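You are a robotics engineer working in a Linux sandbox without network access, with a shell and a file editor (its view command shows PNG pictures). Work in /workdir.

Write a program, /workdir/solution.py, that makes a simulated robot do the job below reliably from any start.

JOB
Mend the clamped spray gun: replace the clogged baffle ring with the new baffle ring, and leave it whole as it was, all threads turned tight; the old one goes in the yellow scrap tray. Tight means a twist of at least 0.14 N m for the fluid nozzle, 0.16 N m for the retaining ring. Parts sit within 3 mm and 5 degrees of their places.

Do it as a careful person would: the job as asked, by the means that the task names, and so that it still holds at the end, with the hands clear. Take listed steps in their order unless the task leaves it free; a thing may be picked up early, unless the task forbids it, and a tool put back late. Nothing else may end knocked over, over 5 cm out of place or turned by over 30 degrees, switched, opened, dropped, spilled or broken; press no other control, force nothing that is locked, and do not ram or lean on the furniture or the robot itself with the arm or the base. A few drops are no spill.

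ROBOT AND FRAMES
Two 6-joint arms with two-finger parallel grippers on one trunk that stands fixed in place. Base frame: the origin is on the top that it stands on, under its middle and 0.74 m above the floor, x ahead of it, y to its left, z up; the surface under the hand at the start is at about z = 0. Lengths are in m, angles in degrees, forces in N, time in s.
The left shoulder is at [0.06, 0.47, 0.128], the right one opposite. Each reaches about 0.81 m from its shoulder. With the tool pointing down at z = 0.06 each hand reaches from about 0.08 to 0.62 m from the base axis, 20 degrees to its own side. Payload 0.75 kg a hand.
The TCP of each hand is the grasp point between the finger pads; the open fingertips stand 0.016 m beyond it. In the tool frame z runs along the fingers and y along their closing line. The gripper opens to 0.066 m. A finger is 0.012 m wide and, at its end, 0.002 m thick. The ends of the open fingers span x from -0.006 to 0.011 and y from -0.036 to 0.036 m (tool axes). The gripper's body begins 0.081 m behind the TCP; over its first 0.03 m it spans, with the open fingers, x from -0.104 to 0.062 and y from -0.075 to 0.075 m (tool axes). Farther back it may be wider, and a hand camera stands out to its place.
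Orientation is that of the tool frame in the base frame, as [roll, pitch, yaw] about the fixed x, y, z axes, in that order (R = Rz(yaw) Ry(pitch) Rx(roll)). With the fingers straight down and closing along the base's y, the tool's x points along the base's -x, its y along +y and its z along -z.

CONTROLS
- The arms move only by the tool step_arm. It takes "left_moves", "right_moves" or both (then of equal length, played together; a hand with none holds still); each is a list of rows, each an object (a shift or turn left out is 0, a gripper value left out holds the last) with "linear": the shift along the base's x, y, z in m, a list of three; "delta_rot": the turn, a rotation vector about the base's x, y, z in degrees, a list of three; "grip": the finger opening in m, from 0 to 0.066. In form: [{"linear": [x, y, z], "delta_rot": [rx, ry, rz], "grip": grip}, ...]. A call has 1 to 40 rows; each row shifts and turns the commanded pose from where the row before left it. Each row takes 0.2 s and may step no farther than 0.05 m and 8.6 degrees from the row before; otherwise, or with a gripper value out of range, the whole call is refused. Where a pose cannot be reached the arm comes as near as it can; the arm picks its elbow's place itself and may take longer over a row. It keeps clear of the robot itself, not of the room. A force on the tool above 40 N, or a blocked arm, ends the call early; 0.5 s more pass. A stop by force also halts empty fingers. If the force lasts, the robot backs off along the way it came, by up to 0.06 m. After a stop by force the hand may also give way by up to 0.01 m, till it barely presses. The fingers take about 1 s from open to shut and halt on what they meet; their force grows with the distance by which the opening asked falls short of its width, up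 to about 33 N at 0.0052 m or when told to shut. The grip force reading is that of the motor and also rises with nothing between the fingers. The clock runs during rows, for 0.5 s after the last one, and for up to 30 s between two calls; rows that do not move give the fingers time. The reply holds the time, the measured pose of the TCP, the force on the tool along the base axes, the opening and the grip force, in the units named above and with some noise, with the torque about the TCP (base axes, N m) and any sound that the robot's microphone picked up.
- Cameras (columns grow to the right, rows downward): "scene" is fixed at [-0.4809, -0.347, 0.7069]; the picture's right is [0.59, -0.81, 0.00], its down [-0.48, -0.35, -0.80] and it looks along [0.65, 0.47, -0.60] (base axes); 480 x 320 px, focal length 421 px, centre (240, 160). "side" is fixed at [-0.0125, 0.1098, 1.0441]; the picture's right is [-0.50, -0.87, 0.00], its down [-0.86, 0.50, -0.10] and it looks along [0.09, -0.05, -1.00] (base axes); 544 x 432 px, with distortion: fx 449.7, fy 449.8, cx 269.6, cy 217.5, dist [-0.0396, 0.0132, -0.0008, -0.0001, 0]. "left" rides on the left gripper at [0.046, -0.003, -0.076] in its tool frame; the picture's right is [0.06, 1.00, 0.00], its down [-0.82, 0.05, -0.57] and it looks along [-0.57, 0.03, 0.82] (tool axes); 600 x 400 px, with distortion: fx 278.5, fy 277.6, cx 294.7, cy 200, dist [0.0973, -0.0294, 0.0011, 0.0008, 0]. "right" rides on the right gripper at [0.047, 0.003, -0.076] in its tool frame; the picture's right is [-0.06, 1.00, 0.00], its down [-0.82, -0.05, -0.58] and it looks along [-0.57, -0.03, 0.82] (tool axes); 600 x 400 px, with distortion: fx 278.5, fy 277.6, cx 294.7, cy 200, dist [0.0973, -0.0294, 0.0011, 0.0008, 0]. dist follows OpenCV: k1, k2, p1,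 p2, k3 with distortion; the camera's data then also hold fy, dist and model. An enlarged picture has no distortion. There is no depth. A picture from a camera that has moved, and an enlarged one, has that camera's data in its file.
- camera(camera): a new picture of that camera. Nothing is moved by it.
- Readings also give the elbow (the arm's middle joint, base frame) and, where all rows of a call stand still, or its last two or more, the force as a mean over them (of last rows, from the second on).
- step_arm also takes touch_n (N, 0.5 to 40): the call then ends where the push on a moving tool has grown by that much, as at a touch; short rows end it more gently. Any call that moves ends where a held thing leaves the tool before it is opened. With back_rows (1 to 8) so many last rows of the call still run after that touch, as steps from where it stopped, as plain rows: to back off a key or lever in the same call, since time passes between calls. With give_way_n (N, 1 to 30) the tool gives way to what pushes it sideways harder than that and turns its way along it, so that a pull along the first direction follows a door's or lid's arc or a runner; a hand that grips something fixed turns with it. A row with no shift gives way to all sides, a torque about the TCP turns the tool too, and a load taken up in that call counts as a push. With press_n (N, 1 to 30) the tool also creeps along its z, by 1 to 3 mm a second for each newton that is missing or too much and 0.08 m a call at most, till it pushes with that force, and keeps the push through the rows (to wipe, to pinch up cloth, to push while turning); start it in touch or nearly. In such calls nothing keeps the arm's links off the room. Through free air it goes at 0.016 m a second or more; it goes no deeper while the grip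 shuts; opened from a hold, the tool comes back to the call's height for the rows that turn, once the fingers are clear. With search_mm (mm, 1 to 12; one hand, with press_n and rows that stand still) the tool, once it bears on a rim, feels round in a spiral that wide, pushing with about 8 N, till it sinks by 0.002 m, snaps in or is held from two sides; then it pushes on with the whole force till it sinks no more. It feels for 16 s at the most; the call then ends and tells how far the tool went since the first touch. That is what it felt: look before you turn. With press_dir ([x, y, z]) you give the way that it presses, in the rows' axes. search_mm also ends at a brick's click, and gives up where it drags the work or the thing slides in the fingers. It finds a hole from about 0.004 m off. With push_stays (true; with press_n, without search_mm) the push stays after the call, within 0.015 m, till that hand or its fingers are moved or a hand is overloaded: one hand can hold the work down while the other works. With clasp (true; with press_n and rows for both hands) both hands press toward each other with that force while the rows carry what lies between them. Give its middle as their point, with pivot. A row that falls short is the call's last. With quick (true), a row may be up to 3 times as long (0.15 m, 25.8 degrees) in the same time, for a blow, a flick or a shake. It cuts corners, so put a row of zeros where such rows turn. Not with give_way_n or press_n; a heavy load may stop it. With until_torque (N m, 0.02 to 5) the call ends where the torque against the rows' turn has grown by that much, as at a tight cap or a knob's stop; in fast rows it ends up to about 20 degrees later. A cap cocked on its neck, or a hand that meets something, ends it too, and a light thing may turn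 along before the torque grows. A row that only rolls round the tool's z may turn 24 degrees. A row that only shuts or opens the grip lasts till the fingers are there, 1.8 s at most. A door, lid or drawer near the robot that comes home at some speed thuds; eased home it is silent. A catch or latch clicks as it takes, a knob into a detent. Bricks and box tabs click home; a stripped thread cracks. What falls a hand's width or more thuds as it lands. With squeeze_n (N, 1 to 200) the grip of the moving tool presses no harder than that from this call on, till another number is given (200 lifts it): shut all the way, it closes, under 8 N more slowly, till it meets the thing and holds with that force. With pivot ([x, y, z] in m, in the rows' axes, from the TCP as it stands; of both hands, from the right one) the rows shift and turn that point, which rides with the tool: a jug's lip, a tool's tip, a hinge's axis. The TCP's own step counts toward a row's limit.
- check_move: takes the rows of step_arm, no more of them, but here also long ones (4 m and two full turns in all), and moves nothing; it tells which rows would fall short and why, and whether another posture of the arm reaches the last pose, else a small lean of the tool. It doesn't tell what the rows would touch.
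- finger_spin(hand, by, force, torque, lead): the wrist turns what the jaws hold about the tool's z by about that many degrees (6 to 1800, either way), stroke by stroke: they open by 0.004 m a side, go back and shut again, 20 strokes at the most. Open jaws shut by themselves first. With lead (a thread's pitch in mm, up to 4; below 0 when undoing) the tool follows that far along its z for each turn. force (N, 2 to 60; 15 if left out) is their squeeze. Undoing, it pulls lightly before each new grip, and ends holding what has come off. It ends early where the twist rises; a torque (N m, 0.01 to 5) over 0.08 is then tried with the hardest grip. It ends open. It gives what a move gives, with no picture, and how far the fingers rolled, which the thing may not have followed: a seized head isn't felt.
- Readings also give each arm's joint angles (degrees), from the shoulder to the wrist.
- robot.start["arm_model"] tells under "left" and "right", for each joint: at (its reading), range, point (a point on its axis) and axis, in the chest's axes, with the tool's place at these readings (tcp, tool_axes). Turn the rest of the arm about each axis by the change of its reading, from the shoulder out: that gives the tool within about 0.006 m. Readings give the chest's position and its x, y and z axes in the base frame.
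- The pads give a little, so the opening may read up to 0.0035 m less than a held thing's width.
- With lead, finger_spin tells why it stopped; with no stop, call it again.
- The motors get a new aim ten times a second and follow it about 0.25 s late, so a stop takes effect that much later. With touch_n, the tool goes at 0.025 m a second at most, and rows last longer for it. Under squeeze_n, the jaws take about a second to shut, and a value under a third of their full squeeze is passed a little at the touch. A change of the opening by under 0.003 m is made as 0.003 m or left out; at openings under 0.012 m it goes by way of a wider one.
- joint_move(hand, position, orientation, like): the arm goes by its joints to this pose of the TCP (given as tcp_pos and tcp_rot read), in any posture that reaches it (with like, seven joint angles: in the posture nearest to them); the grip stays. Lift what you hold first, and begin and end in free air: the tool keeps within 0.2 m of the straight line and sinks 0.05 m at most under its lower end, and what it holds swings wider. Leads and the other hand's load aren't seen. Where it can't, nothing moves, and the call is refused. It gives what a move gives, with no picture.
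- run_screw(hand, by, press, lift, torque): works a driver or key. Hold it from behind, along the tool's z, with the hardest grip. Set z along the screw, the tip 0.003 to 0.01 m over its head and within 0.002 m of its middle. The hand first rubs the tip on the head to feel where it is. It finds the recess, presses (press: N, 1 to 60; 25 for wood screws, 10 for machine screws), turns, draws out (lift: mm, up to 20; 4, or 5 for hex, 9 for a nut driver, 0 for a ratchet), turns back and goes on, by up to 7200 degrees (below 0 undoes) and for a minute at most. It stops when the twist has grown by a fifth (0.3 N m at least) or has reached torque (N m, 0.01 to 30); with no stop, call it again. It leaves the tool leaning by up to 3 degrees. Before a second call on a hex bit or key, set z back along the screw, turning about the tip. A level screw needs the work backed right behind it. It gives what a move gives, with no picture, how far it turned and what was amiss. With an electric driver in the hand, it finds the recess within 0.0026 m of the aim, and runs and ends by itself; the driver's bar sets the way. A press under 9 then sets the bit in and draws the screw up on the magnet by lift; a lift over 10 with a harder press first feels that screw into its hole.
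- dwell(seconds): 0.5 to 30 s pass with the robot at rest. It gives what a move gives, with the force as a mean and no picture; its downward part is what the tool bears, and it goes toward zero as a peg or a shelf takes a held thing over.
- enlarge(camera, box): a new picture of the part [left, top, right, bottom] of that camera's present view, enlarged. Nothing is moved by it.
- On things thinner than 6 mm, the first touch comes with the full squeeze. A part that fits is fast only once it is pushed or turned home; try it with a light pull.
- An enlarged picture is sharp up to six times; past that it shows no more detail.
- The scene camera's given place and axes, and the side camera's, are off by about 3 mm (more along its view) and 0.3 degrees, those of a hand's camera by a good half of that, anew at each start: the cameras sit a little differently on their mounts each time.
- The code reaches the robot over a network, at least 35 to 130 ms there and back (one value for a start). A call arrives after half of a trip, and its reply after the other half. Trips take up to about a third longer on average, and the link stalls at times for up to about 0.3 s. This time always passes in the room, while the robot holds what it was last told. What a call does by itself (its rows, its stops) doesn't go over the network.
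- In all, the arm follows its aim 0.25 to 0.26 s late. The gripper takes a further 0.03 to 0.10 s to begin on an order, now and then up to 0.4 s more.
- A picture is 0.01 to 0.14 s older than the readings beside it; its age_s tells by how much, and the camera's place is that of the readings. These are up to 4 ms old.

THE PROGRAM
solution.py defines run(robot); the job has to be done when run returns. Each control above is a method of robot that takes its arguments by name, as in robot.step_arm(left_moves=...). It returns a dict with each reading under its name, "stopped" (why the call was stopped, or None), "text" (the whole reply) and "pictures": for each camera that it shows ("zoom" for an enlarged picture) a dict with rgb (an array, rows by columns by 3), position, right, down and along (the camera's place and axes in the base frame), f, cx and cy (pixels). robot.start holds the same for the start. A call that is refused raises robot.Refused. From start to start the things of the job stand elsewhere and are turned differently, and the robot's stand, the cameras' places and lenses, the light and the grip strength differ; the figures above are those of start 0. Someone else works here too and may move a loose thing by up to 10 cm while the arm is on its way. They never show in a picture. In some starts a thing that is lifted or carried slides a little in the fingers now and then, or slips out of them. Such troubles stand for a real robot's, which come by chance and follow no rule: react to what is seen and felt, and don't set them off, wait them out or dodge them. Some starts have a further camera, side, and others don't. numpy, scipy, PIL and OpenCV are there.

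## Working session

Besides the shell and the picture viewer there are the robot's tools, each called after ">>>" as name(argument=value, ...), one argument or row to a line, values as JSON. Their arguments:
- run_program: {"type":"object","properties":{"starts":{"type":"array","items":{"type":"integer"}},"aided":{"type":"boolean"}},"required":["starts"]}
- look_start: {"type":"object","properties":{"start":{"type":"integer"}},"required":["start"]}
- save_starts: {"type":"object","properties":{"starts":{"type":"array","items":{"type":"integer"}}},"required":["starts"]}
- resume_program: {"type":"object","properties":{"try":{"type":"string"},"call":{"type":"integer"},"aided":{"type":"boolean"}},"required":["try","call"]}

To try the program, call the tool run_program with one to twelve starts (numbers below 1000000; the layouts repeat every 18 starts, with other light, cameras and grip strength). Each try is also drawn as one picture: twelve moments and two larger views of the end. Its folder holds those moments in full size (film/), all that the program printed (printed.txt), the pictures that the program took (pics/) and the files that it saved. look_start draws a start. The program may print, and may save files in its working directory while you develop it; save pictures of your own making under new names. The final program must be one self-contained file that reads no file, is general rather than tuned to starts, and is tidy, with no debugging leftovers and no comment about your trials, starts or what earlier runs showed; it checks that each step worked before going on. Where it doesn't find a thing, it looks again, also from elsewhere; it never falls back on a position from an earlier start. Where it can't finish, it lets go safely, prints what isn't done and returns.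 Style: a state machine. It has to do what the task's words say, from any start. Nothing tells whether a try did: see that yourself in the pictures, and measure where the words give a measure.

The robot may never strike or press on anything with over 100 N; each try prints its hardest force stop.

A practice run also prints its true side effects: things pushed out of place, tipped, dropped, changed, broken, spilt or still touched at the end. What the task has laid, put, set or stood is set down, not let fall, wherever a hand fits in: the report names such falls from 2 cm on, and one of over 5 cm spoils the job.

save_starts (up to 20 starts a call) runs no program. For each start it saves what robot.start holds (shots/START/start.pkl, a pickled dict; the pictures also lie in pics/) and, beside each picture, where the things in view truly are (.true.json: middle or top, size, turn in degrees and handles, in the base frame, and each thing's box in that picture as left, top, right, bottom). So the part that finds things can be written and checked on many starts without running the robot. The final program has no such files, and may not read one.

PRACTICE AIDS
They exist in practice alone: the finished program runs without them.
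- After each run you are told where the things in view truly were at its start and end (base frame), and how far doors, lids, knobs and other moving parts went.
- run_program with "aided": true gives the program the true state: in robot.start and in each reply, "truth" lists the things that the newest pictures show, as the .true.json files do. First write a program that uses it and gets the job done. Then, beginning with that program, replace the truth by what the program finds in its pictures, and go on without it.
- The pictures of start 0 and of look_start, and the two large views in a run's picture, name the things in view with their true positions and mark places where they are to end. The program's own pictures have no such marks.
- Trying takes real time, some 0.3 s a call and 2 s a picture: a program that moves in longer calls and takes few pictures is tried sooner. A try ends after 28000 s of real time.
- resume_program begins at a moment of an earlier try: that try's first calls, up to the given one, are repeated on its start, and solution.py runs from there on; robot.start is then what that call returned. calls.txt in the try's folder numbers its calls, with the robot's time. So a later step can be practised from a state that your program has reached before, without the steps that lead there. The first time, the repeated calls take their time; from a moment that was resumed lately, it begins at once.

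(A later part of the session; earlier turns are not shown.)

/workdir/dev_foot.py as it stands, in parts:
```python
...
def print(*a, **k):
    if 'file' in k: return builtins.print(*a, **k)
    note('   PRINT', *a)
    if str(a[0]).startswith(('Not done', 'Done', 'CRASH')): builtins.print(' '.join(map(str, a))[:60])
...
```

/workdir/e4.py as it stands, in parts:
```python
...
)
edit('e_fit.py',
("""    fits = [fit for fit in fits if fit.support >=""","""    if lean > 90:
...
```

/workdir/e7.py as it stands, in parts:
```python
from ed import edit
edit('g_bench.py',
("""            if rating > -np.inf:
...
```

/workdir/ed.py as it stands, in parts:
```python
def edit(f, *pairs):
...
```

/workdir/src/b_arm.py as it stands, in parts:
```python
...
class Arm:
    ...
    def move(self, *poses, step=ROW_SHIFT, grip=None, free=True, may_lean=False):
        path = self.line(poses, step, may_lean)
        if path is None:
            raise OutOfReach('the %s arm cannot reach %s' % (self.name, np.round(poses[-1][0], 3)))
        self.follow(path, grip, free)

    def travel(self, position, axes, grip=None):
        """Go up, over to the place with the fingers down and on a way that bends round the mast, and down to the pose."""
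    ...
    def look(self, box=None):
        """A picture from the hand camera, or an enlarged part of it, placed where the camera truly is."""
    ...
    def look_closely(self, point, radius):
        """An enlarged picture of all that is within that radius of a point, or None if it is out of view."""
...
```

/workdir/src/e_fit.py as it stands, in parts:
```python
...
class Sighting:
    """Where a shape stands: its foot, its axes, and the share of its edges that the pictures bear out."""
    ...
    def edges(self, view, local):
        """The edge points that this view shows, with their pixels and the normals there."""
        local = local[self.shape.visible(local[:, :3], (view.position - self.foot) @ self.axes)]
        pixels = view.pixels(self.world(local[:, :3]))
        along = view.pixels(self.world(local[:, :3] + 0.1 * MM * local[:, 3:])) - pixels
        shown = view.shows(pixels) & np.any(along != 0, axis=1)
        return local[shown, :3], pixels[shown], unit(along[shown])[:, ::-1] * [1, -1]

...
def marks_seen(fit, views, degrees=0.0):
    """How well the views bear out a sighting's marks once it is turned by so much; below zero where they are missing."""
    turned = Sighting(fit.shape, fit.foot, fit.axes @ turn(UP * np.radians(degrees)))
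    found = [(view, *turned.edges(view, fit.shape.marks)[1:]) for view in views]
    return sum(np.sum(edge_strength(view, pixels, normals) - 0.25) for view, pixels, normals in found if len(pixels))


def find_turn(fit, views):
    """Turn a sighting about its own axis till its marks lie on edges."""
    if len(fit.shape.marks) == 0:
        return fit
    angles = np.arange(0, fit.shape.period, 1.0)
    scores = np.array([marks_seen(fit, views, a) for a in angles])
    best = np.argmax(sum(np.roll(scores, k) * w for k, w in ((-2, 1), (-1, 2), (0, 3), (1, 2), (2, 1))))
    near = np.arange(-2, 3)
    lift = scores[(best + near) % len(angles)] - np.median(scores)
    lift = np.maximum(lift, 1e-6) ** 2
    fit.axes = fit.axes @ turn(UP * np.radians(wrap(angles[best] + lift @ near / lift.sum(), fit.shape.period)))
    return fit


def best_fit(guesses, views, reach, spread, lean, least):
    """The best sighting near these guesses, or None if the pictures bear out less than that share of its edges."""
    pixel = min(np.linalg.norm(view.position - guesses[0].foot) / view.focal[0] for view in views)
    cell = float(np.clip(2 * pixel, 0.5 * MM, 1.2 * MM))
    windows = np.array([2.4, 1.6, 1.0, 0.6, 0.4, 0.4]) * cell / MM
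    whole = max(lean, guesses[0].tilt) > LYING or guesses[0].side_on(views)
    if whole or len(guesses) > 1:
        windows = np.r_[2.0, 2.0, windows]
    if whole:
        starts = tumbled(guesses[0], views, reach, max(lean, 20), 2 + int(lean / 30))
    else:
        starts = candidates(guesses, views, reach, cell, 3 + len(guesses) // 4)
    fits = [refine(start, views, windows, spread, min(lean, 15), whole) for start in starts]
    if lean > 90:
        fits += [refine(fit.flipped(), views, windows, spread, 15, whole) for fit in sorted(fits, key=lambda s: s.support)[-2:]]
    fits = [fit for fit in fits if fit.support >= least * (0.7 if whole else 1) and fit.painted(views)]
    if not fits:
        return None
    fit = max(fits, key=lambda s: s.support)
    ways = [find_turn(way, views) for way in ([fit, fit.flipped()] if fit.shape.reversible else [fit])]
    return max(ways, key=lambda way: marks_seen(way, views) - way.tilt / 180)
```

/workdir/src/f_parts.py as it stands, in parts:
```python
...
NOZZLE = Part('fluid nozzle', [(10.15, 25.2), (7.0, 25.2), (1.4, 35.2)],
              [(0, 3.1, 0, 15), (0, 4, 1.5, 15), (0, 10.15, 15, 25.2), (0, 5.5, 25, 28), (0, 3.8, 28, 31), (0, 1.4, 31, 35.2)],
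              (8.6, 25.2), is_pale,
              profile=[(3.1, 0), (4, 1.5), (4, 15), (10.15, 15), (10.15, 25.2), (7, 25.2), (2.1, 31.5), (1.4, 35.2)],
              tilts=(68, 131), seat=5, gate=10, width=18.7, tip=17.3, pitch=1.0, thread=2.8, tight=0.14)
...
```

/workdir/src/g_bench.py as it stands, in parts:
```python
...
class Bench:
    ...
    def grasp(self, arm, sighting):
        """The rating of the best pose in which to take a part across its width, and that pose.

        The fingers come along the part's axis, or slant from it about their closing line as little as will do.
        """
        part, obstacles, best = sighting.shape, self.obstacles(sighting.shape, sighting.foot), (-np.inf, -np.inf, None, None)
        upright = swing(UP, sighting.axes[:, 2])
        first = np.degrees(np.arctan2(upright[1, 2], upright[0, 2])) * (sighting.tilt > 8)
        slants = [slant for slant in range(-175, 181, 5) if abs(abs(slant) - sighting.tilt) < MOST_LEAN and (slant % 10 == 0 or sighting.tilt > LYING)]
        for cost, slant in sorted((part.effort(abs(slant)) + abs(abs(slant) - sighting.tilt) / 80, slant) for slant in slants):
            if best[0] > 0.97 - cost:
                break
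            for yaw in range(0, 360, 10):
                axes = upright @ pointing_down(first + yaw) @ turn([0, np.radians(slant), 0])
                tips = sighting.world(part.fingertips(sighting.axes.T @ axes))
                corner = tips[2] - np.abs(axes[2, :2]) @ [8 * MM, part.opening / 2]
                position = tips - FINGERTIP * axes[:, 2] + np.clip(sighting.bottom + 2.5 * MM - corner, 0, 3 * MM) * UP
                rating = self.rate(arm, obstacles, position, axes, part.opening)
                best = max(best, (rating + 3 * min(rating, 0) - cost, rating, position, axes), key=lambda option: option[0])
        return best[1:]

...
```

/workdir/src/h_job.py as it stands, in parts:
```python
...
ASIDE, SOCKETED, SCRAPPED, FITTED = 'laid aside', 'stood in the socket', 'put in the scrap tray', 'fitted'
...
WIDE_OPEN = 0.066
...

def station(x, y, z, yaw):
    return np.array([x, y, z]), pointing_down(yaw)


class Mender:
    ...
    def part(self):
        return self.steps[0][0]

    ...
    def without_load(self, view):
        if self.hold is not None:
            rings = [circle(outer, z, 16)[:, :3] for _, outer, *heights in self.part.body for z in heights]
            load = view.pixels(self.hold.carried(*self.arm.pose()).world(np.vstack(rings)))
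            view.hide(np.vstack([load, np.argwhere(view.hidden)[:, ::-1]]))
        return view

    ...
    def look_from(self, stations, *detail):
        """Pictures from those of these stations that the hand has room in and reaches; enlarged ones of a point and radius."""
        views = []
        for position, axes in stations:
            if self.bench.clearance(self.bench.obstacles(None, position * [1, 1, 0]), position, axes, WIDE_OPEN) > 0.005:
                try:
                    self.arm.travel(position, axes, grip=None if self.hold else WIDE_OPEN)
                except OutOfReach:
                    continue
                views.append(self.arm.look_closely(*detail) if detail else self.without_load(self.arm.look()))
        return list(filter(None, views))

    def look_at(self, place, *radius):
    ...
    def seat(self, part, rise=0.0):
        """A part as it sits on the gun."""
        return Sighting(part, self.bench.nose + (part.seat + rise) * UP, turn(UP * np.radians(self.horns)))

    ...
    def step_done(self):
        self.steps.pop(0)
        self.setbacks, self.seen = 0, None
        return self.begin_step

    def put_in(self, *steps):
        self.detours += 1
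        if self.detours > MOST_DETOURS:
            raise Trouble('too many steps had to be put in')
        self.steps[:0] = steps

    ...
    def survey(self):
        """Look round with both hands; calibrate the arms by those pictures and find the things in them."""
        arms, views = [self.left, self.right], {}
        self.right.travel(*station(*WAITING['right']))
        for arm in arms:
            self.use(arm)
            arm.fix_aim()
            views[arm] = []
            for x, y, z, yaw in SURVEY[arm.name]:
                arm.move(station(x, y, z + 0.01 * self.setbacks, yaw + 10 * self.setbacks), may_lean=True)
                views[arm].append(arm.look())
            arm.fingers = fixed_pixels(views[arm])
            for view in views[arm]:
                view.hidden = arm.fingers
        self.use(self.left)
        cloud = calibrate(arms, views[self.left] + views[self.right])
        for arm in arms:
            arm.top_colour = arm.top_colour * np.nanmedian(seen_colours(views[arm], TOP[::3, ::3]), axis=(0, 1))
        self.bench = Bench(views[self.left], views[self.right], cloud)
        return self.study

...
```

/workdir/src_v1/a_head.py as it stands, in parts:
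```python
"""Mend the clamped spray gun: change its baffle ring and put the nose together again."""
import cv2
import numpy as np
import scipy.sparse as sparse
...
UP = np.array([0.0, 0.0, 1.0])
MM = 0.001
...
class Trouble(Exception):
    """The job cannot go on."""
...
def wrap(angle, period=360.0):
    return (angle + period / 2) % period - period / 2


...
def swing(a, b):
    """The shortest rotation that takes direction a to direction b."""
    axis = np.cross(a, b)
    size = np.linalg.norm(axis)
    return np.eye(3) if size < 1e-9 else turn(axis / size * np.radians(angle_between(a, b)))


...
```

```bash
cd /workdir && sed -n 301,600p src/h_job.py; cat dev_foot.py dev_slip.py; cat sm.py nn.sh
```

```text
    def search(self):
        """Look for signs of the part round the place where it was last seen, and all over the top."""
        self.bench.places.pop(self.part, None)
        self.setbacks += 1
        near = self.seen.foot if self.seen else self.bench.board.foot
        views = self.look_at(near) + self.look_round()
        if len(views) < 2 or self.setbacks > MOST_SETBACKS:
            raise Setback('the %s cannot be looked for' % self.part.name)
        self.bench.update(views)
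        self.leads = self.bench.leads(self.part, views, near)
        self.leads.insert(int(near[2] < 0.1), self.seat(self.part, 9 * MM).middle)
        return self.examine

    def examine(self):
        """Look closely at the next place where the part may be, however it lies there."""
        if not self.leads:
            raise Setback('the %s is nowhere to be seen' % self.part.name)
        middle = self.leads.pop(0)
        guess = Sighting(self.part, middle - self.part.height / 2 * UP)
        views = self.look_at(middle, self.part.radius + 0.025)
        if not self.bench.on_gun(guess):
            views = [self.bench.past_columns(view) for view in views]
        seen = views and best_fit([guess], views, 0.018, 0.01, 180, 0.45)
        if not seen or not self.bench.possible(seen):
            return self.examine
        self.seen = seen
        return self.locate

    def unscrew(self):
        """Turn the part stroke by stroke till it is at the end of its thread and a light pull takes it up."""
        part = self.part
        for stroke in range(9):
            position, axes = self.screwing_pose(-STROKE / 2)
            self.take(position, axes)
            self.arm.roll(20, 5)
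            self.arm.roll(STROKE - 20)
            if stroke * STROKE / 360 * part.pitch > 0.75 * part.thread and self.comes_up():
                self.hold = self.seen.in_tool(position, axes)
                return self.lift
            self.let_go()
            self.arm.roll(-STROKE)
            self.sight_part(self.seen)
        raise Trouble('the %s does not come off' % part.name)

    def pick(self):
        planned, (position, axes) = self.seen, self.grasp()
        near = position - 0.014 * axes[:, 2]
        self.go(position - HOVER * axes[:, 2], axes)
        self.arm.move((near, axes), step=0.008)
        self.arm.settle(near, axes, across=1 * MM, along=2 * MM, degrees=1.5)
        self.sight_part(planned)
        if np.linalg.norm(self.seen.middle - planned.middle) > 3 * MM:
            raise Setback('the %s has moved' % self.part.name)
        self.take(position + self.seen.middle - planned.middle, axes)
        hold = self.seen.in_tool(*self.arm.pose())
        if not self.comes_up():
            raise Setback('the %s does not come up' % self.part.name)
        self.hold = hold
        return self.lift

    def lift(self):
        """Draw the part straight up till it is clear of what it sat on."""
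        bottom = self.hold.carried(*self.arm.pose()).bottom
        rise = self.clear_of_gun() - bottom + 4 * MM if self.bench.on_gun(self.seen) else 0.02
        self.arm.shift(max(rise, 3 * MM) * UP, 0.004)
        self.check_hold()
        self.bench.places.pop(self.part, None)
        return self.carry

    def carry(self):
        """Choose how to set the part down; first somewhere else, if the hand holds it too slantwise for its place."""
        part, bench, yaws, tilt = self.part, self.bench, range(0, 360, 15), 0
        if self.goal == ASIDE:
            self.target = bench.free_setting(self.arm, self.hold)
            return self.check_ground if self.target else self.find_place
        if self.goal == SCRAPPED:
            if bench.tray is None:
                return self.find_place
            place, tilt = bench.tray.mean(0), min(part.tilts, key=lambda tilt: abs(tilt - self.hold.slant))
        elif self.goal == SOCKETED:
            place = bench.board.foot + 1 * MM * UP
        else:
            place = self.seat(part, part.thread).foot
            yaws = self.horns + np.arange(0, 360, part.period) if len(part.marks) else yaws
        options = bench.settings(self.arm, self.hold, place, yaws, tilt)
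        rating, self.target = options[0] if len(options) == 2 and options[0][0] > 0.5 else max(options, key=lambda option: option[0])
        lean = abs(self.hold.slant - tilt)
        if lean > SLANTWISE and (rating < 0.2 or (self.goal == FITTED and lean > 42)):
            self.put_in((part, SOCKETED if part is NOZZLE and self.goal == FITTED else ASIDE))
            return self.carry
        return self.check_ground if self.goal == SCRAPPED else self.check_mount

    def check_ground(self):
        """Bring the part near its place on the top or in the tray, and see that nothing else is there."""
        place, self.gate = at(self.target.middle, self.target.bottom), 4 * MM
        self.peek(place, 0.17 if abs(self.hold.slant - self.target.tilt) < SLANTWISE else 0.1)
        paint, radius = (is_yellow, 0.035) if self.goal == SCRAPPED else (is_wood, self.part.radius + 4 * MM)
        return self.approach if self.shows_all_round(paint, place, radius) else self.find_place

    def check_mount(self):
        """Bring the part near the gun or the socket, and see just where that is."""
        if self.goal == FITTED:
            shape, seat = LIES_OVER[self.part]
            under, self.gate = Sighting(shape, self.bench.nose + seat * UP), self.part.gate - self.part.thread
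        else:
            under, self.gate = self.bench.board, SOCKET.height - 1 * MM
        self.peek(under.middle, 0.09)
        under = self.sight(under, reach=0.012, least=0.3)
        if under is None:
            return self.find_place
        self.bench.follow_gun(under)
        self.target.foot = at(under.foot, self.target.foot[2]) + 0.4 * MM * np.sqrt(max(self.setbacks - 1, 0)) * heading(137 * self.setbacks)
        return self.approach

    def approach(self):
        """Hold the part over its place, and see once more how it sits in the fingers."""
        clear = self.clear_of_gun() - self.target.foot[2] if self.goal == FITTED else self.gate
        self.arm.move(self.target.tool_pose(self.hold, clear + 0.04), may_lean=True)
        self.arm.move(self.target.tool_pose(self.hold, clear + 0.01), step=0.015)
        self.check_hold()
        self.arm.move(self.target.tool_pose(self.hold, clear + 3 * MM), step=0.006)
        if clear > self.gate + 5 * MM:
            self.arm.settle(*self.target.tool_pose(self.hold, clear + 3 * MM), across=1 * MM, along=2 * MM, degrees=1.5)
        return self.lower

    def find_place(self):
        """The part's place is not as it was: look round, with the part in the hand."""
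        views = self.look_round()
        self.bench.update(views)
        if self.goal == SCRAPPED:
            self.bench.tray = find_tray(views)
        raise Setback('the place for the %s had to be sought again' % self.part.name)

    def lower(self):
        """Let the part down by stages, and go on only while it follows."""
        arm, target = self.arm, self.target
        ready = target.tool_pose(self.hold, self.gate + 2 * MM)
        arm.move(ready, step=0.003, free=False)
        arm.settle(*ready, across=0.35 * MM if self.goal in (FITTED, SOCKETED) else 2 * MM)
        last = -0.5 * MM if self.goal == FITTED else 0.3 * MM
        depths = self.gate - np.array([0.5, 3, 6, 11, 16]) * MM
        for stage in (*depths[depths > last + 1.5 * MM], last):
            arm.move(target.tool_pose(self.hold, stage), step=0.002, free=False)
            above = self.hold.carried(*arm.pose()).foot[2] - target.foot[2]
            if above > stage + 2.3 * MM:
                raise Setback('the %s does not go down: it stays %.1f mm high' % (self.part.name, above / MM))
        self.let_go()
        self.draw_back()
        self.seen = target.at_rest()
        return self.verify

    def verify(self):
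        """See that the part sits where it was set down."""
        self.sight_part(self.seen)
        if self.goal != FITTED:
            self.bench.places[self.part] = self.seen
            if self.goal == SCRAPPED:
                self.bench.tray = find_tray(self.look_at(self.seen.foot) + self.look_round())
                if not self.bench.in_tray(self.seen):
                    raise Setback('the %s is not in the tray' % self.part.name)
            return self.step_done()
        seat = self.seat(self.part)
        off = self.seen.foot - seat.foot
        askew = abs(wrap(self.seen.yaw - seat.yaw, self.part.period)) if len(self.part.marks) else 0.0
        if not self.bench.on_axis(self.seen) or off[2] > self.part.thread + 1.8 * MM or self.seen.tilt > 3.5 or askew > 2 + self.setbacks / 4:
            print('The %s does not sit right yet.' % self.part.name)
            self.setbacks += 1
            return self.pick if self.setbacks <= MOST_SETBACKS else self.give_up
        return self.tighten if self.part.pitch else self.step_done()

    def tighten(self):
        """Screw the part on stroke by stroke, in small turns near its seat, till the twist is well over tight."""
        arm, part, twists, idle = self.arm, self.part, [0.0] * 8, 0.05
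        arm.move(self.screwing_pose(STROKE / 2, HOVER))
        for _ in range(8):
            self.take(*self.screwing_pose(STROKE / 2))
            arm.shift(-1.5 * MM * UP, 0.002)
            gap, turned = self.seen.foot[2] - self.seat(part).foot[2], 0
            while turned < STROKE:
                near = gap - part.pitch * turned / 360 < 0.8 * MM or twists[-1] - idle > 0.5 * part.tight
                by = min(10 if near else 40, STROKE - turned)
                arm.roll(-by, 10)
                turned += by
                twists.append(arm.twist())
                idle = np.clip(np.median(twists[8:24]), 0.02, 0.08)
                if np.mean(twists[-2:]) - idle > 1.6 * part.tight or np.mean(twists[-8:]) - idle > 1.1 * part.tight:
                    self.let_go()
                    self.draw_back()
                    self.sight_part(self.seat(part))
                    if self.seen.foot[2] - self.seat(part).foot[2] > 1.3 * MM:
                        raise Trouble('the %s jams above its seat' % part.name)
                    return self.step_done()
            self.let_go()
            arm.roll(STROKE)
            self.sight_part(self.seen)
        raise Trouble('the %s does not get tight' % part.name)

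    def inspect(self):
        """See that the retaining ring has not dragged the air cap round; if it has, set the cap again."""
        _, horns = self.measure_nose()
        if abs(wrap(horns - self.horns, CAP.period)) < 3.5:
            return self.finish
        print('The air cap has turned.')
        self.put_in((RETAINER, ASIDE), (CAP, FITTED), (RETAINER, FITTED))
        self.bench.places[CAP] = self.seat(CAP)
        return self.begin_step

    def recover(self):
        """Get the hand clear, with the part if it is free in the fingers, and take up the step again."""
        if self.horns is None or not self.steps:
            return self.inspect if self.horns is not None else self.survey
        lost = self.hold is not None and not self.grips()
        if lost:
            self.seen, self.hold = self.hold.carried(*self.arm.pose()), None
            if np.hypot(*(self.seen.foot - self.bench.nose)[:2]) < 0.02:
                self.seen, lost = self.seat(self.part, self.part.thread), False
            else:
                self.seen = Sighting(self.part, self.seen.foot * [1, 1, 0])
        if self.hold is None:
            self.let_go()
        self.rise()
        self.arm.fix_aim()
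        if self.hold is not None:
            return self.carry
        return self.locate if self.seen and not lost else self.search

    def give_up(self):
        print('Not done:', '; '.join('%s not %s' % (part.name, goal) for part, goal in self.steps) or 'the last inspection')
        if self.hold is not None and self.grips():
            self.steps, self.detours = [(self.part, SOCKETED if self.part is NOZZLE else ASIDE)], 0
            return self.put_down
        return self.withdraw

    def put_down(self):
        """Set down what the hand still holds when the job cannot go on."""
        state = self.carry
        try:
            while state != self.verify:
                state = state()
        except (Setback, Trouble, self.robot.Refused) as setback:
            print('While setting the part down:', setback)
        return self.withdraw

    def withdraw(self):
        for action in (self.let_go, self.rise, self.wait):
            try:
                action()
            except (Setback, self.robot.Refused) as setback:
                print('While letting go:', setback)
        return None

    def finish(self):
        self.wait()
        print('Done.')
        return None


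def run(robot):
    Mender(robot).run()


# ======== development logging
import pickle, time, traceback
np.set_printoptions(precision=1, suppress=True, linewidth=220)
_notes = open('notes.txt', 'w')
def note(*a): print(*a, file=_notes, flush=True)
import builtins
def print(*a, **k):
    if 'file' in k: return builtins.print(*a, **k)
    note('   PRINT', *a)
    if str(a[0]).startswith(('Not done', 'Done', 'CRASH')): builtins.print(' '.join(map(str, a))[:60])
def desc(s): return 'None' if s is None else '%s %s tilt %.1f yaw %.1f sup %.2f' % (s.shape.name, s.foot * 1000, s.tilt, s.yaw, s.support)
class Rec:
    def __init__(s, robot):
        s.__dict__.update(r=robot, start=robot.start, Refused=robot.Refused, n=0, last=robot.start, truth={}, pics=0, told=set(), fmax=0)
    def __getattr__(s, n):
        f = getattr(s.r, n)
        def g(**kw):
            s.n += 1
            r = f(**kw)
            if 'time_s' in r: s.last = r
            if n in ('camera', 'enlarge'): s.pics += 1
            for t in r.get('truth', []): s.truth[t['name']] = t
            s.fresh = {t['name'] for t in r.get('truth', [])}
            for l in r['text'].split('\n'):
                if 'time_s' in r and not l.startswith(('left_', 'right_', 'chest', 'time_s', 'left joints', 'right joints', 'stops so')) and not (l.startswith('hardest') and l in s.told):
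                    s.told.add(l); note('      !', s.n, l[:300])
            return r
        return g
KEEP = []
def _logged(name):
    f = getattr(Mender, name)
    def g(self, *a, **k):
        note('%s t %.0f call %d pic %d %s p %s yaw %.0f' % (name.upper(), self.robot.last['time_s'], self.robot.n, self.robot.pics, '%s/%s' % (self.part.name, self.goal) if self.steps else '', self.arm.pose()[0] * 1000, yaw_of(self.arm.pose()[1])))
        try: return f(self, *a, **k)
        except self.robot.Refused as e: raise RuntimeError(e)
    g.__name__ = name
    setattr(Mender, name, g)
for _n in [n for n in vars(Mender)][[n for n in vars(Mender)].index('survey'):]:
    if not _n.startswith('_'): _logged(_n)
_bf = best_fit
def best_fit(guesses, views, *a, **k):
    s = _bf(guesses, views, *a, **k); name = guesses[0].shape.name; rb = views[0].arm.robot; t = rb.truth.get(name)
    note('   fit', name if s is None else '', desc(s), 'views', len(views), 'pic', rb.pics, '' if t is None else 'TRUE %s z %.0f tilt %s yaw %s' % (np.array(t['centre'][:2]) * 1000, t['foot_top_z'][0] * 1000, t['tilt'], t['yaw']))
    if len(views) == 1:
        v = views[0]; KEEP.append(dict(pic=rb.pics, name=name, rgb=cv2.imencode('.jpg', v.rgb, [1, 96])[1], position=v.position, axes=v.axes, focal=v.focal, centre=v.centre, dist=v.dist, top=v.arm.top_colour, guess=(guesses[0].foot, guesses[0].axes), fit=s and (s.foot, s.axes, s.support), tool=v.arm.pose(), truth=t))
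    return s
_tw = Arm.twist
def _twist(self):
    t = _tw(self); print('%.2f' % t, end=' ', file=_notes); return t
Arm.twist = _twist
_mv = Arm.move
def _move(self, *poses, **k):
    _mv(self, *poses, **k)
    if not k.get('free', True): note('   mv miss', (self.pose()[0] - poses[-1][0]) * 1000, 'F', self.reply[self.name + '_contact_force'], 'open %.1f' % (self.opening * 1000))
Arm.move = _move
_st = Arm.settle
def _settle(self, p, r, **k):
    n = self.robot.n; ok = _st(self, p, r, **k); note('   settle', self.robot.n - n, *(x * s for x, s in zip(self.miss(p, r), (1000, 1))), '' if ok else 'FAILED'); return ok
Arm.settle = _settle
def run(robot):
    m = Mender(Rec(robot))
    try: m.run()
    except Exception: note(traceback.format_exc()); print('CRASH')
    finally:
        note('END', m.robot.last['time_s'], m.robot.n); pickle.dump(KEEP, open('keep.pkl', 'wb'))

# ======== injected slips
def pack(v): return dict(pic={k: x for k, x in v.pic.items() if k != 'rgb'}, rgb=cv2.imencode('.jpg', v.rgb, [1, 95])[1], q=v.q, hidden=np.packbits(v.hidden), arm=v.arm.name)
_vi = View.__init__
def _vinit(self, picture, arm, q): _vi(self, picture, arm, q); self.pic = picture
View.__init__ = _vinit
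GEN = []
_bf2 = best_fit
def best_fit(guesses, views, reach, spread, lean, least):
    s = _bf2(guesses, views, reach, spread, lean, least)
    if lean > 90:
        a = views[0].arm; GEN.append(dict(views=[pack(v) for v in views], name=guesses[0].shape.name, guess=guesses[0].foot, fit=s and (s.foot, s.axes, s.support), truth=a.robot.truth.get(guesses[0].shape.name), errors=a.errors, top=a.top_colour, n=a.robot.n))
    return s
_gr = Bench.grasp
def _grasp(self, arm, s):
    r = _gr(self, arm, s)
    if r[1] is not None and (s.tilt > 8 or r[0] < 0.3): note('   grasp %.2f slant %.0f lean %.0f' % (r[0], s.in_tool(*r[1:]).slant, angle_between(r[2][:, 2], -UP)))
    return r
Bench.grasp = _grasp
_send = Arm.step
def _step(self, rows):
    m = self.robot.m
    if m.armed and m.hold is not None and self is m.arm and np.linalg.norm(self.pose()[0] - m.origin) < 1:
        p = self.pose()[0] + np.cumsum([r.get('linear', [0, 0, 0]) for r in rows], axis=0)
        far = np.flatnonzero(np.linalg.norm(p - m.origin, axis=1) > m.armed)
        if len(far):
            k = far[0]; m.armed = 0; rows = [dict(r) for r in rows[:k + 2]]; rows[max(k - 1, 0)]['grip'] = m.part.width + 0.008
            self.robot.step_arm(**{self.name + '_moves': rows}); self.robot.step_arm(**{self.name + '_moves': [{'grip': m.part.opening}]}); self.read(self.robot.dwell(seconds=1))
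            self.lose_aim(); raise Setback('INJECTED %s at %s' % (m.part.name, np.round(self.pose()[0] * 1000)))
    _send(self, rows)
Arm.step = _step
class Slipper(Mender):
    armed = 0
    def lift(self):
        if self.steps[0] in self.plan:
            self.plan.remove(self.steps[0]); self.armed = self.rng.uniform(0.03, 0.13); self.origin = self.arm.pose()[0]
        return Mender.lift(self)
    def study(self):
        self.rng = np.random.default_rng(int(self.robot.last['time_s'] * 100 + 1e4 * abs(self.robot.start['left_contact_force'][0])))
        self.plan = [STEPS[k] for k in self.rng.choice(SLIP_STEPS, SLIPS, replace=False)]
        return Mender.study(self)
def run(robot):
    m = Slipper(Rec(robot)); m.robot.__dict__['m'] = m
    try: m.run()
    except Exception: note(traceback.format_exc()); print('CRASH')
    finally: note('END', m.robot.last['time_s'], m.robot.n); pickle.dump(KEEP, open('keep.pkl', 'wb')); pickle.dump((robot.start, GEN), open('gen.pkl', 'wb'))
SLIP_STEPS, SLIPS = [0, 1, 2, 3, 4, 5, 6, 7], 3
import sys,glob,re,os
SHORT=[('retaining ring','RET'),('air cap','CAP'),('fluid nozzle','NOZ'),('new baffle ring','NEW'),('clogged baffle ring','OLD'),('Setback: ',''),('the ',''),('laid aside','aside'),('stood in socket','sock'),('put in scrap tray','tray'),('does not go down: it stays','stuck'),(' mm high','')]
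def sh(s):
    for a,b in SHORT: s=s.replace(a,b)
    return s
for run in sys.argv[1:]:
  for d in sorted(glob.glob(f'/workdir/runs/{run}*_start*' if '_' not in run else f'/workdir/runs/{run}'),key=lambda d:int(d.split('start')[1])):
    if not os.path.exists(d+'/notes.txt'): print(d,'no notes'); continue
    L=open(d+'/notes.txt').read().split('\n'); out=[]; st=''; tw=[]; fm=0; cur=[]
    for l in L:
        m=re.match(r'([A-Z_]+) t (\d+) call (\d+) pic \d+ (.*?) p \[',l)
        if m:
            st='%s@%s'%(m[1].lower(),m[3])
            if m[1]=='SEARCH': out.append(st+' '+sh(m[4]))
            if cur: tw.append('/'.join(cur[-3:]).replace('0.','.')); cur=[]
        m=re.match(r'((?:-?\d\.\d\d )+)',l)
        if m: cur+=m[1].split()
        if 'PRINT' in l and 'Done.' not in l: out.append(st+' '+sh(l.split('PRINT ')[1])[:70])
        if re.search(r'^\s+! ',l) and 'hardest' not in l: out.append(sh(l.strip())[:90])
        if 'Error' in l: out.append(l[:150])
        m=re.search(r'F \[(.*?)\]',l)
        if m: fm=max(fm,max(abs(float(x)) for x in m[1].split(',')))
    print(d.split('/')[-1],'OK' if any('PRINT Done.' in l for l in L) else 'FAIL',L[-2].replace('END ',''),'F%.0f'%fm,' '.join(tw),'|','; '.join(out[:7]),'...%d more'%(len(out)-7) if len(out)>7 else '')
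#!/bin/bash
# nn.sh run from_call to_call
awk -v a=$2 -v b=$3 '/^[A-Z_]+ t [0-9]+ call/{c=$5} c>=a && c<=b' runs/$1/notes.txt | sed 's/views 1 //; s/tilt /t/g; s/ yaw / y/g; s/retaining ring/RET/g; s/air cap/CAP/g; s/fluid nozzle/NOZ/g; s/new baffle ring/NEW/g; s/clogged baffle ring/OLD/g; s/  */ /g; s/\[ /[/g' | cut -c1-${4:-130}
```

```bash
cd /workdir && cat t35.py; cat ed.py; cat surv.py; cat dd.py; cat t33.py
```

```text
from surv import *
import dd
def stat(f,vs):
    if f.tilt>90: f=f.flipped()
    n=sum(len(f.edges(v,f.shape.marks)[1]) for v in vs); sc=np.array([marks_seen(f,vs,a) for a in range(45)])/n+0.25
    return 'n %d best %.2f med %.2f min %.2f'%(n,sc.max(),np.median(sc),sc.min())
for i in (11,13,15,4,17):
    L,R,views,cloud,T=load(i); lv=[v for v in views if v.arm is L]; rv=[v for v in views if v.arm is R]
    for a,vs in ((L,lv),(R,rv)): a.top_colour=a.top_colour*np.nanmedian(seen_colours(vs,TOP[::3,::3]),axis=(0,1))
    b=Bench(lv,rv,cloud); s=b.places[NEW_BAFFLE]; print(i,stat(s,nearest_views(lv,s.middle)))
for n in (24,43,45,39,49):
    a,b,D=dd.load(n); p=D['parts'][4]
    for vs in (nearest_views(p['views']+D['round'],p['c']),p['close'][:1]):
        if vs: f=best_fit([Sighting(NEW_BAFFLE,p['c']-0.005*UP)],vs,0.008,0.01,180,0.3); print(n,p['truth']['tilt'],'%.0f'%f.tilt,stat(f,vs))
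def edit(f, *pairs):
    f='/workdir/src/'+f if '/' not in f else f
    s=open(f).read()
    for a,b in pairs:
        if isinstance(a,tuple):
            assert s.count(a[0])==1,(a[0],s.count(a[0])); i=s.index(a[0]); j=s.index(a[1],i+len(a[0])); s=s[:i]+b+s[j:]
        else:
            assert s.count(a)==1,(a,s.count(a)); s=s.replace(a,b)
    open(f,'w').write(s)
from xp import *
import glob
def load(i, cal=True):
    f=sorted(glob.glob(f'/workdir/runs/01[56]_start{i}/survey.pkl'))[-1]
    start,out=pickle.load(open(f,'rb')); rb=Fake(start); arms={n:Arm(rb,n) for n in ('left','right')}
    views=[View(dict(arms[o['arm']].lens,rgb=cv2.imdecode(o['rgb'],1)),arms[o['arm']],o['q']) for o in out]
    for a in arms.values():
        vs=[v for v in views if v.arm is a]; a.fingers=fixed_pixels(vs)
        for v in vs: v.hidden=a.fingers
    c=f'/workdir/cache/cal{i}.pkl'
    if not os.path.exists(c):
        t=time.time(); cloud=calibrate(list(arms.values()),views); print(i,'cal %.1fs'%(time.time()-t),len(cloud))
        pickle.dump((cloud,[a.errors for a in arms.values()]),open(c,'wb'))
    cloud,E=pickle.load(open(c,'rb'))
    for a,e in zip(arms.values(),E): a.errors=e
    for v in views: v.place()
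    return arms['left'],arms['right'],views,cloud,{t['name']:t for t in start['truth']}
if __name__=='__main__':
    os.makedirs('/workdir/cache',exist_ok=True)
    for i in map(int,sys.argv[1:]): load(i)
from devkit import *
S = load_src(); globals().update({k: v for k, v in S.__dict__.items() if k[0] != '_'})
SH={s.name:s for s in (RETAINER,CAP,NOZZLE,NEW_BAFFLE,OLD_BAFFLE,HEAD,SOCKET)}
STARTS=(20,24,37,39,43,45,49)
def desc(s): return 'None' if s is None else '%s mid %s tilt %.0f sup %.2f' % (s.shape.name[:9], np.round(s.middle * 1000), s.tilt, s.support)
def load(n,run='023'):
    D=pickle.load(open(f'/workdir/runs/{run}_start{n}/drop.pkl','rb'))
    a=Arm(Fake(D['start']),'left'); a.errors=D['errors']; a.top_colour=D['top']; a.fingers=D['fingers']
    b=Bench.__new__(Bench); b.__dict__.update(D['bench']); b.places={}; b.handle=heading(-90); b.tray=None; b.tall=b.tall[outside(b.tall,b.nose,b.handle,VICE)>0]; b.board=Sighting(SOCKET,*D['board'])
    def un(p,wide=True):
        v=View(dict(p['pic'],rgb=cv2.imdecode(p['rgb'],1)),a,p['q'])
        if wide: v.hidden=a.fingers
        return v
    D['round']=[un(p) for p in D['round']]
    for p in D['parts']:
        p['views']=[un(x) for x in p['views']]; p['close']=[un(x,False) for x in p['close']]
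        p['c']=np.array(p['truth']['centre'])+D['off']; p['shape']=SH[p['name']]
    return a,b,D
def draw(v,*ss):
    im=v.rgb.copy()
    for s,col in zip(ss,((0,255,0),(255,0,255),(255,0,0))):
        if s is None: continue
        for L in (s.outline(v,True),s.shape.marks):
            if len(L):
                for u in s.edges(v,L)[1]: cv2.circle(im,(int(round(u[0])),int(round(u[1]))),1,col,-1)
    return im
def sheet(ims,cols=3,w=450,h=None,out='a'):
    ims=[cv2.resize(i,(w,h or w*2//3),interpolation=cv2.INTER_AREA) for i in ims]; ims+=[ims[0]*0]*(-len(ims)%cols)
    cv2.imwrite(f'/workdir/view/{out}.png',np.vstack([np.hstack(ims[k:k+cols]) for k in range(0,len(ims),cols)])[...,::-1])
from surv import *
for i in map(int,sys.argv[1:]):
    L,R,views,cloud,T=load(i); lv=[v for v in views if v.arm is L]; rv=[v for v in views if v.arm is R]
    for a,vs in ((L,lv),(R,rv)): a.top_colour=a.top_colour*np.nanmedian(seen_colours(vs,TOP[::3,::3]),axis=(0,1))
    t=time.time(); b=Bench(lv,rv,cloud); s=b.places.get(NEW_BAFFLE); t1=time.time()
    h=Sighting(RETAINER,[0,0,FINGERTIP+RETAINER.tip],np.diag([1.,-1,-1])); tg=b.free_setting(L,h); b.places[RETAINER]=tg
    h=Sighting(CAP,[0,0,FINGERTIP+CAP.tip],np.diag([1.,-1,-1])); tg2=b.free_setting(L,h)
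    print(i,'%.0f'%np.degrees(np.arctan2(*b.handle[1::-1])),s and ('%.0f %.2f tilt %.0f/%d m%.0f g%.2f'%(1000*np.linalg.norm(s.middle-T['new baffle ring']['centre']),s.support,s.tilt,T['new baffle ring']['tilt'],marks_seen(s,nearest_views(lv,s.middle)),b.grasp(L,s)[0])),'%.0f+%.0fs'%(t1-t,time.time()-t1),flush=True)
```

```bash
cd /workdir && cat > /tmp/e.py <<'EOF'
from ed import edit
edit('e_fit.py',
('''def find_turn(fit, views):''','''def marks_stand_out(fit, views):
    """By how much a sighting's marks show better than the places between them; below zero where they are missing."""
    count = sum(len(fit.edges(view, fit.shape.marks)[0]) for view in views)
    return marks_seen(fit, views) - marks_seen(fit, views, fit.shape.period / 2) - 0.05 * count


def find_turn(fit, views):'''),
('''    """How well the views bear out a sighting's marks once it is turned by so much; below zero where they are missing."""''',
 '''    """How well the views bear out a sighting's marks once it is turned by so much."""'''),
('key=lambda way: marks_seen(way, views) - way.tilt / 180)','key=lambda way: marks_stand_out(way, views) - way.tilt / 180)'))
edit('g_bench.py',
('''        upright = swing(UP, sighting.axes[:, 2])
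        first = np.degrees(np.arctan2(upright[1, 2], upright[0, 2])) * (sighting.tilt > 8)
''','''        if sighting.tilt < 8:
            sighting = Sighting(part, sighting.middle - part.height / 2 * UP)
        upright = swing(UP, sighting.axes[:, 2])
        first = np.degrees(np.arctan2(upright[1, 2], upright[0, 2]))
'''))
edit('h_job.py',
('''                arm.move(station(x, y, z + 0.01 * self.setbacks, yaw + 10 * self.setbacks), may_lean=True)
                views[arm].append(arm.look())
''','''                with suppress(OutOfReach):
                    arm.move(station(x, y, z + 0.005 * self.setbacks, yaw + wrap(13 * self.setbacks, 40)), may_lean=True)
                    views[arm].append(arm.look())
'''),
('''                try:
                    self.arm.travel(position, axes, grip=None if self.hold else WIDE_OPEN)
                except OutOfReach:
                    continue
                views.append(self.arm.look_closely(*detail) if detail else self.without_load(self.arm.look()))
''','''                with suppress(OutOfReach):
                    self.arm.travel(position, axes, grip=None if self.hold else WIDE_OPEN)
                    views.append(self.arm.look_closely(*detail) if detail else self.without_load(self.arm.look()))
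'''),
('''                    if self.seen.foot[2] - self.seat(part).foot[2] > 1.3 * MM:
                        raise Trouble('the %s jams above its seat' % part.name)
                    return self.step_done()
''','''                    if self.seen.foot[2] - self.seat(part).foot[2] < 1.3 * MM:
                        return self.step_done()
                    print('The %s jams above its seat.' % part.name)
                    self.put_in((part, part_rest(part)))
                    return self.locate
'''),
('''def station(x, y, z, yaw):''','''def part_rest(part):
    """Where a part waits while it is off the gun."""
    return SOCKETED if part is NOZZLE else ASIDE


def station(x, y, z, yaw):'''),
('''[(self.part, SOCKETED if self.part is NOZZLE else ASIDE)], 0''','''[(self.part, part_rest(self.part))], 0'''),
('''self.put_in((part, SOCKETED if part is NOZZLE and self.goal == FITTED else ASIDE))''','''self.put_in((part, part_rest(part) if self.goal == FITTED else ASIDE))'''))
edit('a_head.py',('import cv2\n','from contextlib import suppress\n\nimport cv2\n'))
EOF
python3 /tmp/e.py 2>&1 || PYTHONPATH=/workdir python3 /tmp/e.py; sed -i 's/part_rest/resting_place/g' src/h_job.py; ./build.sh; sed -i 's/marks_seen(s,nearest/marks_stand_out(s,nearest/' t33.py; python3 t33.py 4 11 13 15 17 2
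```

```text
1935 solution.py
4 -90 4 0.80 tilt 4/0 m72 g0.93 8+0s
11 -92 6 0.84 tilt 30/31 m69 g0.99 8+1s
13 -94 1 0.81 tilt 37/38 m50 g0.94 9+1s
15 -92 3 0.74 tilt 39/41 m3 g0.95 9+1s
17 -90 2 0.79 tilt 2/0 m83 g0.86 9+0s
2 -90 9 0.85 tilt 2/0 m167 g1.00 8+0s
```

>>> run_program(
  starts=[11,13,15,2,4,6,9,14],
  aided=true,
)

```text
start 11: the program ran to its end; ended at 819 s after 597 calls; force stops 0; side effects: none; picture: runs/024_start11/film.png
truly, at the start (base frame, m): new baffle ring middle [0.064, 0.293, 0.012], turned -7.0 degrees; air cap middle [0.129, -0.01, 0.155], turned -90.0 degrees; retaining ring middle [0.129, -0.01, 0.136], turned -90.0 degrees; scrap top [0.058, -0.261, 0.004], turned -65.0 degrees; spray gun leaflet middle [0.338, 0.007, 0.133], turned -81.0 degrees; clamped spray gun middle [0.129, -0.04, 0.068], turned -90.0 degrees; gun parts board middle [0.081, 0.202, 0.014], turned -56.0 degrees; yellow scrap tray middle [0.058, -0.261, 0.015], turned -65.0 degrees
truly, at the end (base frame, m): new baffle ring middle [0.129, -0.01, 0.135], turned 135.0 degrees; air cap middle [0.129, -0.01, 0.156], turned -92.0 degrees; fluid nozzle middle [0.129, -0.01, 0.142], turned -108.0 degrees; retaining ring middle [0.129, -0.01, 0.136], turned -88.0 degrees; clogged baffle ring middle [0.057, -0.266, 0.009], turned -75.0 degrees; scrap top [0.058, -0.261, 0.004], turned -65.0 degrees; gun parts board middle [0.08, 0.203, 0.014], turned -56.0 degrees; spray gun leaflet middle [0.338, 0.007, 0.133], turned -81.0 degrees; yellow scrap tray middle [0.058, -0.261, 0.015], turned -65.0 degrees; clamped spray gun middle [0.129, -0.04, 0.068], turned -90.0 degrees
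Done.

start 13: the program ran to its end; ended at 1772 s after 1281 calls; force stops 0; side effects: none; picture: runs/024_start13/film.png
truly, at the start (base frame, m): new baffle ring middle [0.017, 0.227, 0.014], turned -109.0 degrees; air cap middle [0.129, 0.04, 0.155], turned -90.0 degrees; retaining ring middle [0.129, 0.04, 0.136], turned -90.0 degrees; scrap top [0.03, -0.196, 0.004], turned -110.0 degrees; spray gun leaflet middle [0.346, 0.035, 0.133], turned -94.0 degrees; gun parts board middle [0.107, 0.211, 0.014], turned -96.0 degrees; lacquer bottle middle [0.129, -0.71, 0.02], turned -180.0 degrees; clamped spray gun middle [0.129, 0.01, 0.068], turned -90.0 degrees
truly, at the end (base frame, m): new baffle ring middle [0.13, 0.039, 0.135], turned -45.0 degrees; air cap middle [0.141, 0.036, 0.16], turned -99.0 degrees; fluid nozzle middle [0.13, 0.04, 0.142], turned -73.0 degrees; retaining ring middle [0.39, 0.601, 0.012], turned -50.0 degrees; clogged baffle ring middle [0.028, -0.193, 0.009], turned -74.0 degrees; scrap top [0.03, -0.196, 0.004], turned -110.0 degrees; gun parts board middle [0.107, 0.211, 0.014], turned -97.0 degrees; spray gun leaflet middle [0.346, 0.035, 0.133], turned -94.0 degrees; clamped spray gun middle [0.13, 0.01, 0.068], turned -90.0 degrees; yellow scrap tray middle [0.03, -0.196, 0.015], turned -110.0 degrees
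Not done: retaining ring not fitted

start 15: the program ran to its end; ended at 649 s after 462 calls; force stops 0; side effects: none; picture: runs/024_start15/film.png
truly, at the start (base frame, m): new baffle ring middle [0.08, 0.283, 0.014], turned -31.0 degrees; air cap middle [0.179, 0.04, 0.155], turned -90.0 degrees; retaining ring middle [0.179, 0.04, 0.136], turned -90.0 degrees; scrap top [0.118, -0.202, 0.004], turned -94.0 degrees; spray gun leaflet middle [0.394, 0.061, 0.133], turned -96.0 degrees; gun parts board middle [0.163, 0.24, 0.014], turned -102.0 degrees; clamped spray gun middle [0.179, 0.01, 0.068], turned -90.0 degrees; lacquer bottle middle [0.179, -0.71, 0.02], turned -180.0 degrees; red touch-up bottle middle [0.079, -0.7, 0.02], turned -180.0 degrees
truly, at the end (base frame, m): new baffle ring middle [0.226, 0.263, 0.017], turned -126.0 degrees; air cap middle [0.17, 0.251, 0.028], turned -121.0 degrees; fluid nozzle middle [0.195, 0.198, 0.031], turned -28.0 degrees; retaining ring middle [0.133, 0.205, 0.024], turned -60.0 degrees; clogged baffle ring middle [0.119, -0.2, 0.009], turned -88.0 degrees; scrap top [0.118, -0.202, 0.004], turned -94.0 degrees; gun parts board middle [0.163, 0.24, 0.014], turned -102.0 degrees; spray gun leaflet middle [0.394, 0.061, 0.133], turned -96.0 degrees; clamped spray gun middle [0.179, 0.01, 0.068], turned -90.0 degrees; yellow scrap tray middle [0.118, -0.202, 0.015], turned -94.0 degrees
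Not done: new baffle ring not fitted; fluid nozzle not fitte

start 2: the program ran to its end; ended at 847 s after 619 calls; force stops 0; side effects: none; picture: runs/024_start2/film.png
truly, at the start (base frame, m): new baffle ring middle [0.108, 0.241, 0.017], turned -143.0 degrees; air cap middle [0.179, 0.04, 0.155], turned -90.0 degrees; retaining ring middle [0.179, 0.04, 0.136], turned -90.0 degrees; scrap top [0.107, -0.217, 0.004], turned -61.0 degrees; spray gun leaflet middle [0.36, 0.091, 0.133], turned -91.0 degrees; clamped spray gun middle [0.179, 0.01, 0.068], turned -90.0 degrees; gun parts board middle [0.142, 0.274, 0.014], turned -87.0 degrees; yellow scrap tray middle [0.107, -0.217, 0.015], turned -61.0 degrees
truly, at the end (base frame, m): new baffle ring middle [0.178, 0.041, 0.135], turned -135.0 degrees; air cap middle [0.179, 0.04, 0.156], turned -92.0 degrees; fluid nozzle middle [0.179, 0.04, 0.142], turned -88.0 degrees; retaining ring middle [0.179, 0.04, 0.136], turned -94.0 degrees; clogged baffle ring middle [0.107, -0.215, 0.009], turned -91.0 degrees; scrap top [0.107, -0.217, 0.004], turned -61.0 degrees; gun parts board middle [0.142, 0.274, 0.014], turned -87.0 degrees; spray gun leaflet middle [0.36, 0.091, 0.133], turned -91.0 degrees; clamped spray gun middle [0.179, 0.01, 0.068], turned -90.0 degrees; yellow scrap tray middle [0.107, -0.217, 0.015], turned -61.0 degrees
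Done.

start 4: the program ran to its end; ended at 3564 s after 2855 calls; force stops 0; side effects: none; picture: runs/024_start4/film.png
truly, at the start (base frame, m): new baffle ring middle [0.226, 0.227, 0.017], turned -27.0 degrees; air cap middle [0.179, 0.04, 0.155], turned -90.0 degrees; retaining ring middle [0.179, 0.04, 0.136], turned -90.0 degrees; scrap top [0.159, -0.217, 0.004], turned -70.0 degrees; spray gun leaflet middle [0.394, 0.08, 0.133], turned -87.0 degrees; clamped spray gun middle [0.179, 0.01, 0.068], turned -90.0 degrees; gun parts board middle [0.141, 0.236, 0.014], turned -81.0 degrees; yellow scrap tray middle [0.159, -0.217, 0.015], turned -70.0 degrees
truly, at the end (base frame, m): new baffle ring middle [0.179, 0.041, 0.135], turned 45.0 degrees; air cap middle [0.179, 0.041, 0.155], turned -91.0 degrees; fluid nozzle middle [0.179, 0.041, 0.142], turned -123.0 degrees; retaining ring middle [0.179, 0.041, 0.136], turned -82.0 degrees; clogged baffle ring middle [0.159, -0.215, 0.009], turned -105.0 degrees; scrap top [0.159, -0.217, 0.004], turned -70.0 degrees; gun parts board middle [0.139, 0.238, 0.014], turned -81.0 degrees; spray gun leaflet middle [0.394, 0.08, 0.133], turned -87.0 degrees; yellow scrap tray middle [0.159, -0.217, 0.015], turned -70.0 degrees; clamped spray gun middle [0.179, 0.011, 0.068], turned -90.0 degrees
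Done.

start 6: the program ran to its end; ended at 2078 s after 1525 calls; force stops 0; side effects: none; picture: runs/024_start6/film.png
truly, at the start (base frame, m): new baffle ring middle [0.066, 0.175, 0.017], turned -82.0 degrees; air cap middle [0.179, 0.04, 0.155], turned -90.0 degrees; retaining ring middle [0.179, 0.04, 0.136], turned -90.0 degrees; scrap top [0.144, -0.185, 0.004], turned -85.0 degrees; spray gun leaflet middle [0.365, 0.009, 0.133], turned -89.0 degrees; clamped spray gun middle [0.179, 0.01, 0.068], turned -90.0 degrees; yellow scrap tray middle [0.144, -0.185, 0.015], turned -85.0 degrees; gun parts board middle [0.096, 0.266, 0.014], turned -63.0 degrees
truly, at the end (base frame, m): new baffle ring middle [0.179, 0.04, 0.135], turned -1.0 degrees; air cap middle [0.179, 0.04, 0.156], turned -87.0 degrees; fluid nozzle middle [0.179, 0.04, 0.142], turned -72.0 degrees; retaining ring middle [0.179, 0.04, 0.136], turned -100.0 degrees; clogged baffle ring middle [0.139, -0.179, 0.009], turned -90.0 degrees; scrap top [0.144, -0.185, 0.004], turned -85.0 degrees; gun parts board middle [0.096, 0.266, 0.014], turned -62.0 degrees; yellow scrap tray middle [0.144, -0.185, 0.015], turned -85.0 degrees; clamped spray gun middle [0.179, 0.01, 0.068], turned -90.0 degrees; spray gun leaflet middle [0.365, 0.009, 0.133], turned -89.0 degrees
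Done.

start 9: the program ran to its end; ended at 833 s after 621 calls; force stops 0; side effects: none; picture: runs/024_start9/film.png
truly, at the start (base frame, m): new baffle ring middle [0.054, 0.267, 0.017], turned 144.0 degrees; air cap middle [0.129, -0.01, 0.155], turned -90.0 degrees; retaining ring middle [0.129, -0.01, 0.136], turned -90.0 degrees; scrap top [0.018, -0.258, 0.004], turned -122.0 degrees; spray gun leaflet middle [0.334, -0.066, 0.133], turned -88.0 degrees; clamped spray gun middle [0.129, -0.04, 0.068], turned -90.0 degrees; gun parts board middle [0.126, 0.241, 0.014], turned -88.0 degrees; yellow scrap tray middle [0.018, -0.258, 0.015], turned -122.0 degrees
truly, at the end (base frame, m): new baffle ring middle [0.129, -0.01, 0.135], turned -135.0 degrees; air cap middle [0.129, -0.01, 0.155], turned -89.0 degrees; fluid nozzle middle [0.129, -0.01, 0.142], turned 102.0 degrees; retaining ring middle [0.129, -0.01, 0.136], turned -78.0 degrees; clogged baffle ring middle [0.017, -0.261, 0.009], turned -76.0 degrees; scrap top [0.018, -0.258, 0.004], turned -122.0 degrees; gun parts board middle [0.126, 0.242, 0.014], turned -88.0 degrees; spray gun leaflet middle [0.334, -0.066, 0.133], turned -88.0 degrees; yellow scrap tray middle [0.018, -0.258, 0.015], turned -122.0 degrees; clamped spray gun middle [0.129, -0.04, 0.068], turned -90.0 degrees
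Done.

start 14: the program ran to its end; ended at 965 s after 700 calls; force stops 0; side effects: none; picture: runs/024_start14/film.png
truly, at the start (base frame, m): new baffle ring middle [0.159, 0.184, 0.017], turned 112.0 degrees; air cap middle [0.179, 0.04, 0.155], turned -90.0 degrees; retaining ring middle [0.179, 0.04, 0.136], turned -90.0 degrees; scrap top [0.14, -0.238, 0.004], turned -58.0 degrees; spray gun leaflet middle [0.353, 0.052, 0.133], turned -91.0 degrees; clamped spray gun middle [0.179, 0.01, 0.068], turned -90.0 degrees; gun parts board middle [0.129, 0.24, 0.014], turned -74.0 degrees; lacquer bottle middle [0.179, -0.71, 0.02], turned -180.0 degrees; yellow scrap tray middle [0.14, -0.238, 0.015], turned -58.0 degrees; red touch-up bottle middle [0.079, -0.7, 0.02], turned -180.0 degrees
truly, at the end (base frame, m): new baffle ring middle [0.179, 0.039, 0.135], turned 180.0 degrees; air cap middle [0.179, 0.04, 0.156], turned -90.0 degrees; fluid nozzle middle [0.179, 0.04, 0.142], turned -132.0 degrees; retaining ring middle [0.179, 0.04, 0.136], turned -39.0 degrees; clogged baffle ring middle [0.143, -0.237, 0.009], turned -104.0 degrees; scrap top [0.14, -0.238, 0.004], turned -58.0 degrees; gun parts board middle [0.129, 0.239, 0.014], turned -74.0 degrees; spray gun leaflet middle [0.353, 0.052, 0.133], turned -91.0 degrees; yellow scrap tray middle [0.14, -0.238, 0.015], turned -58.0 degrees; clamped spray gun middle [0.179, 0.01, 0.068], turned -90.0 degrees
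Done.
```

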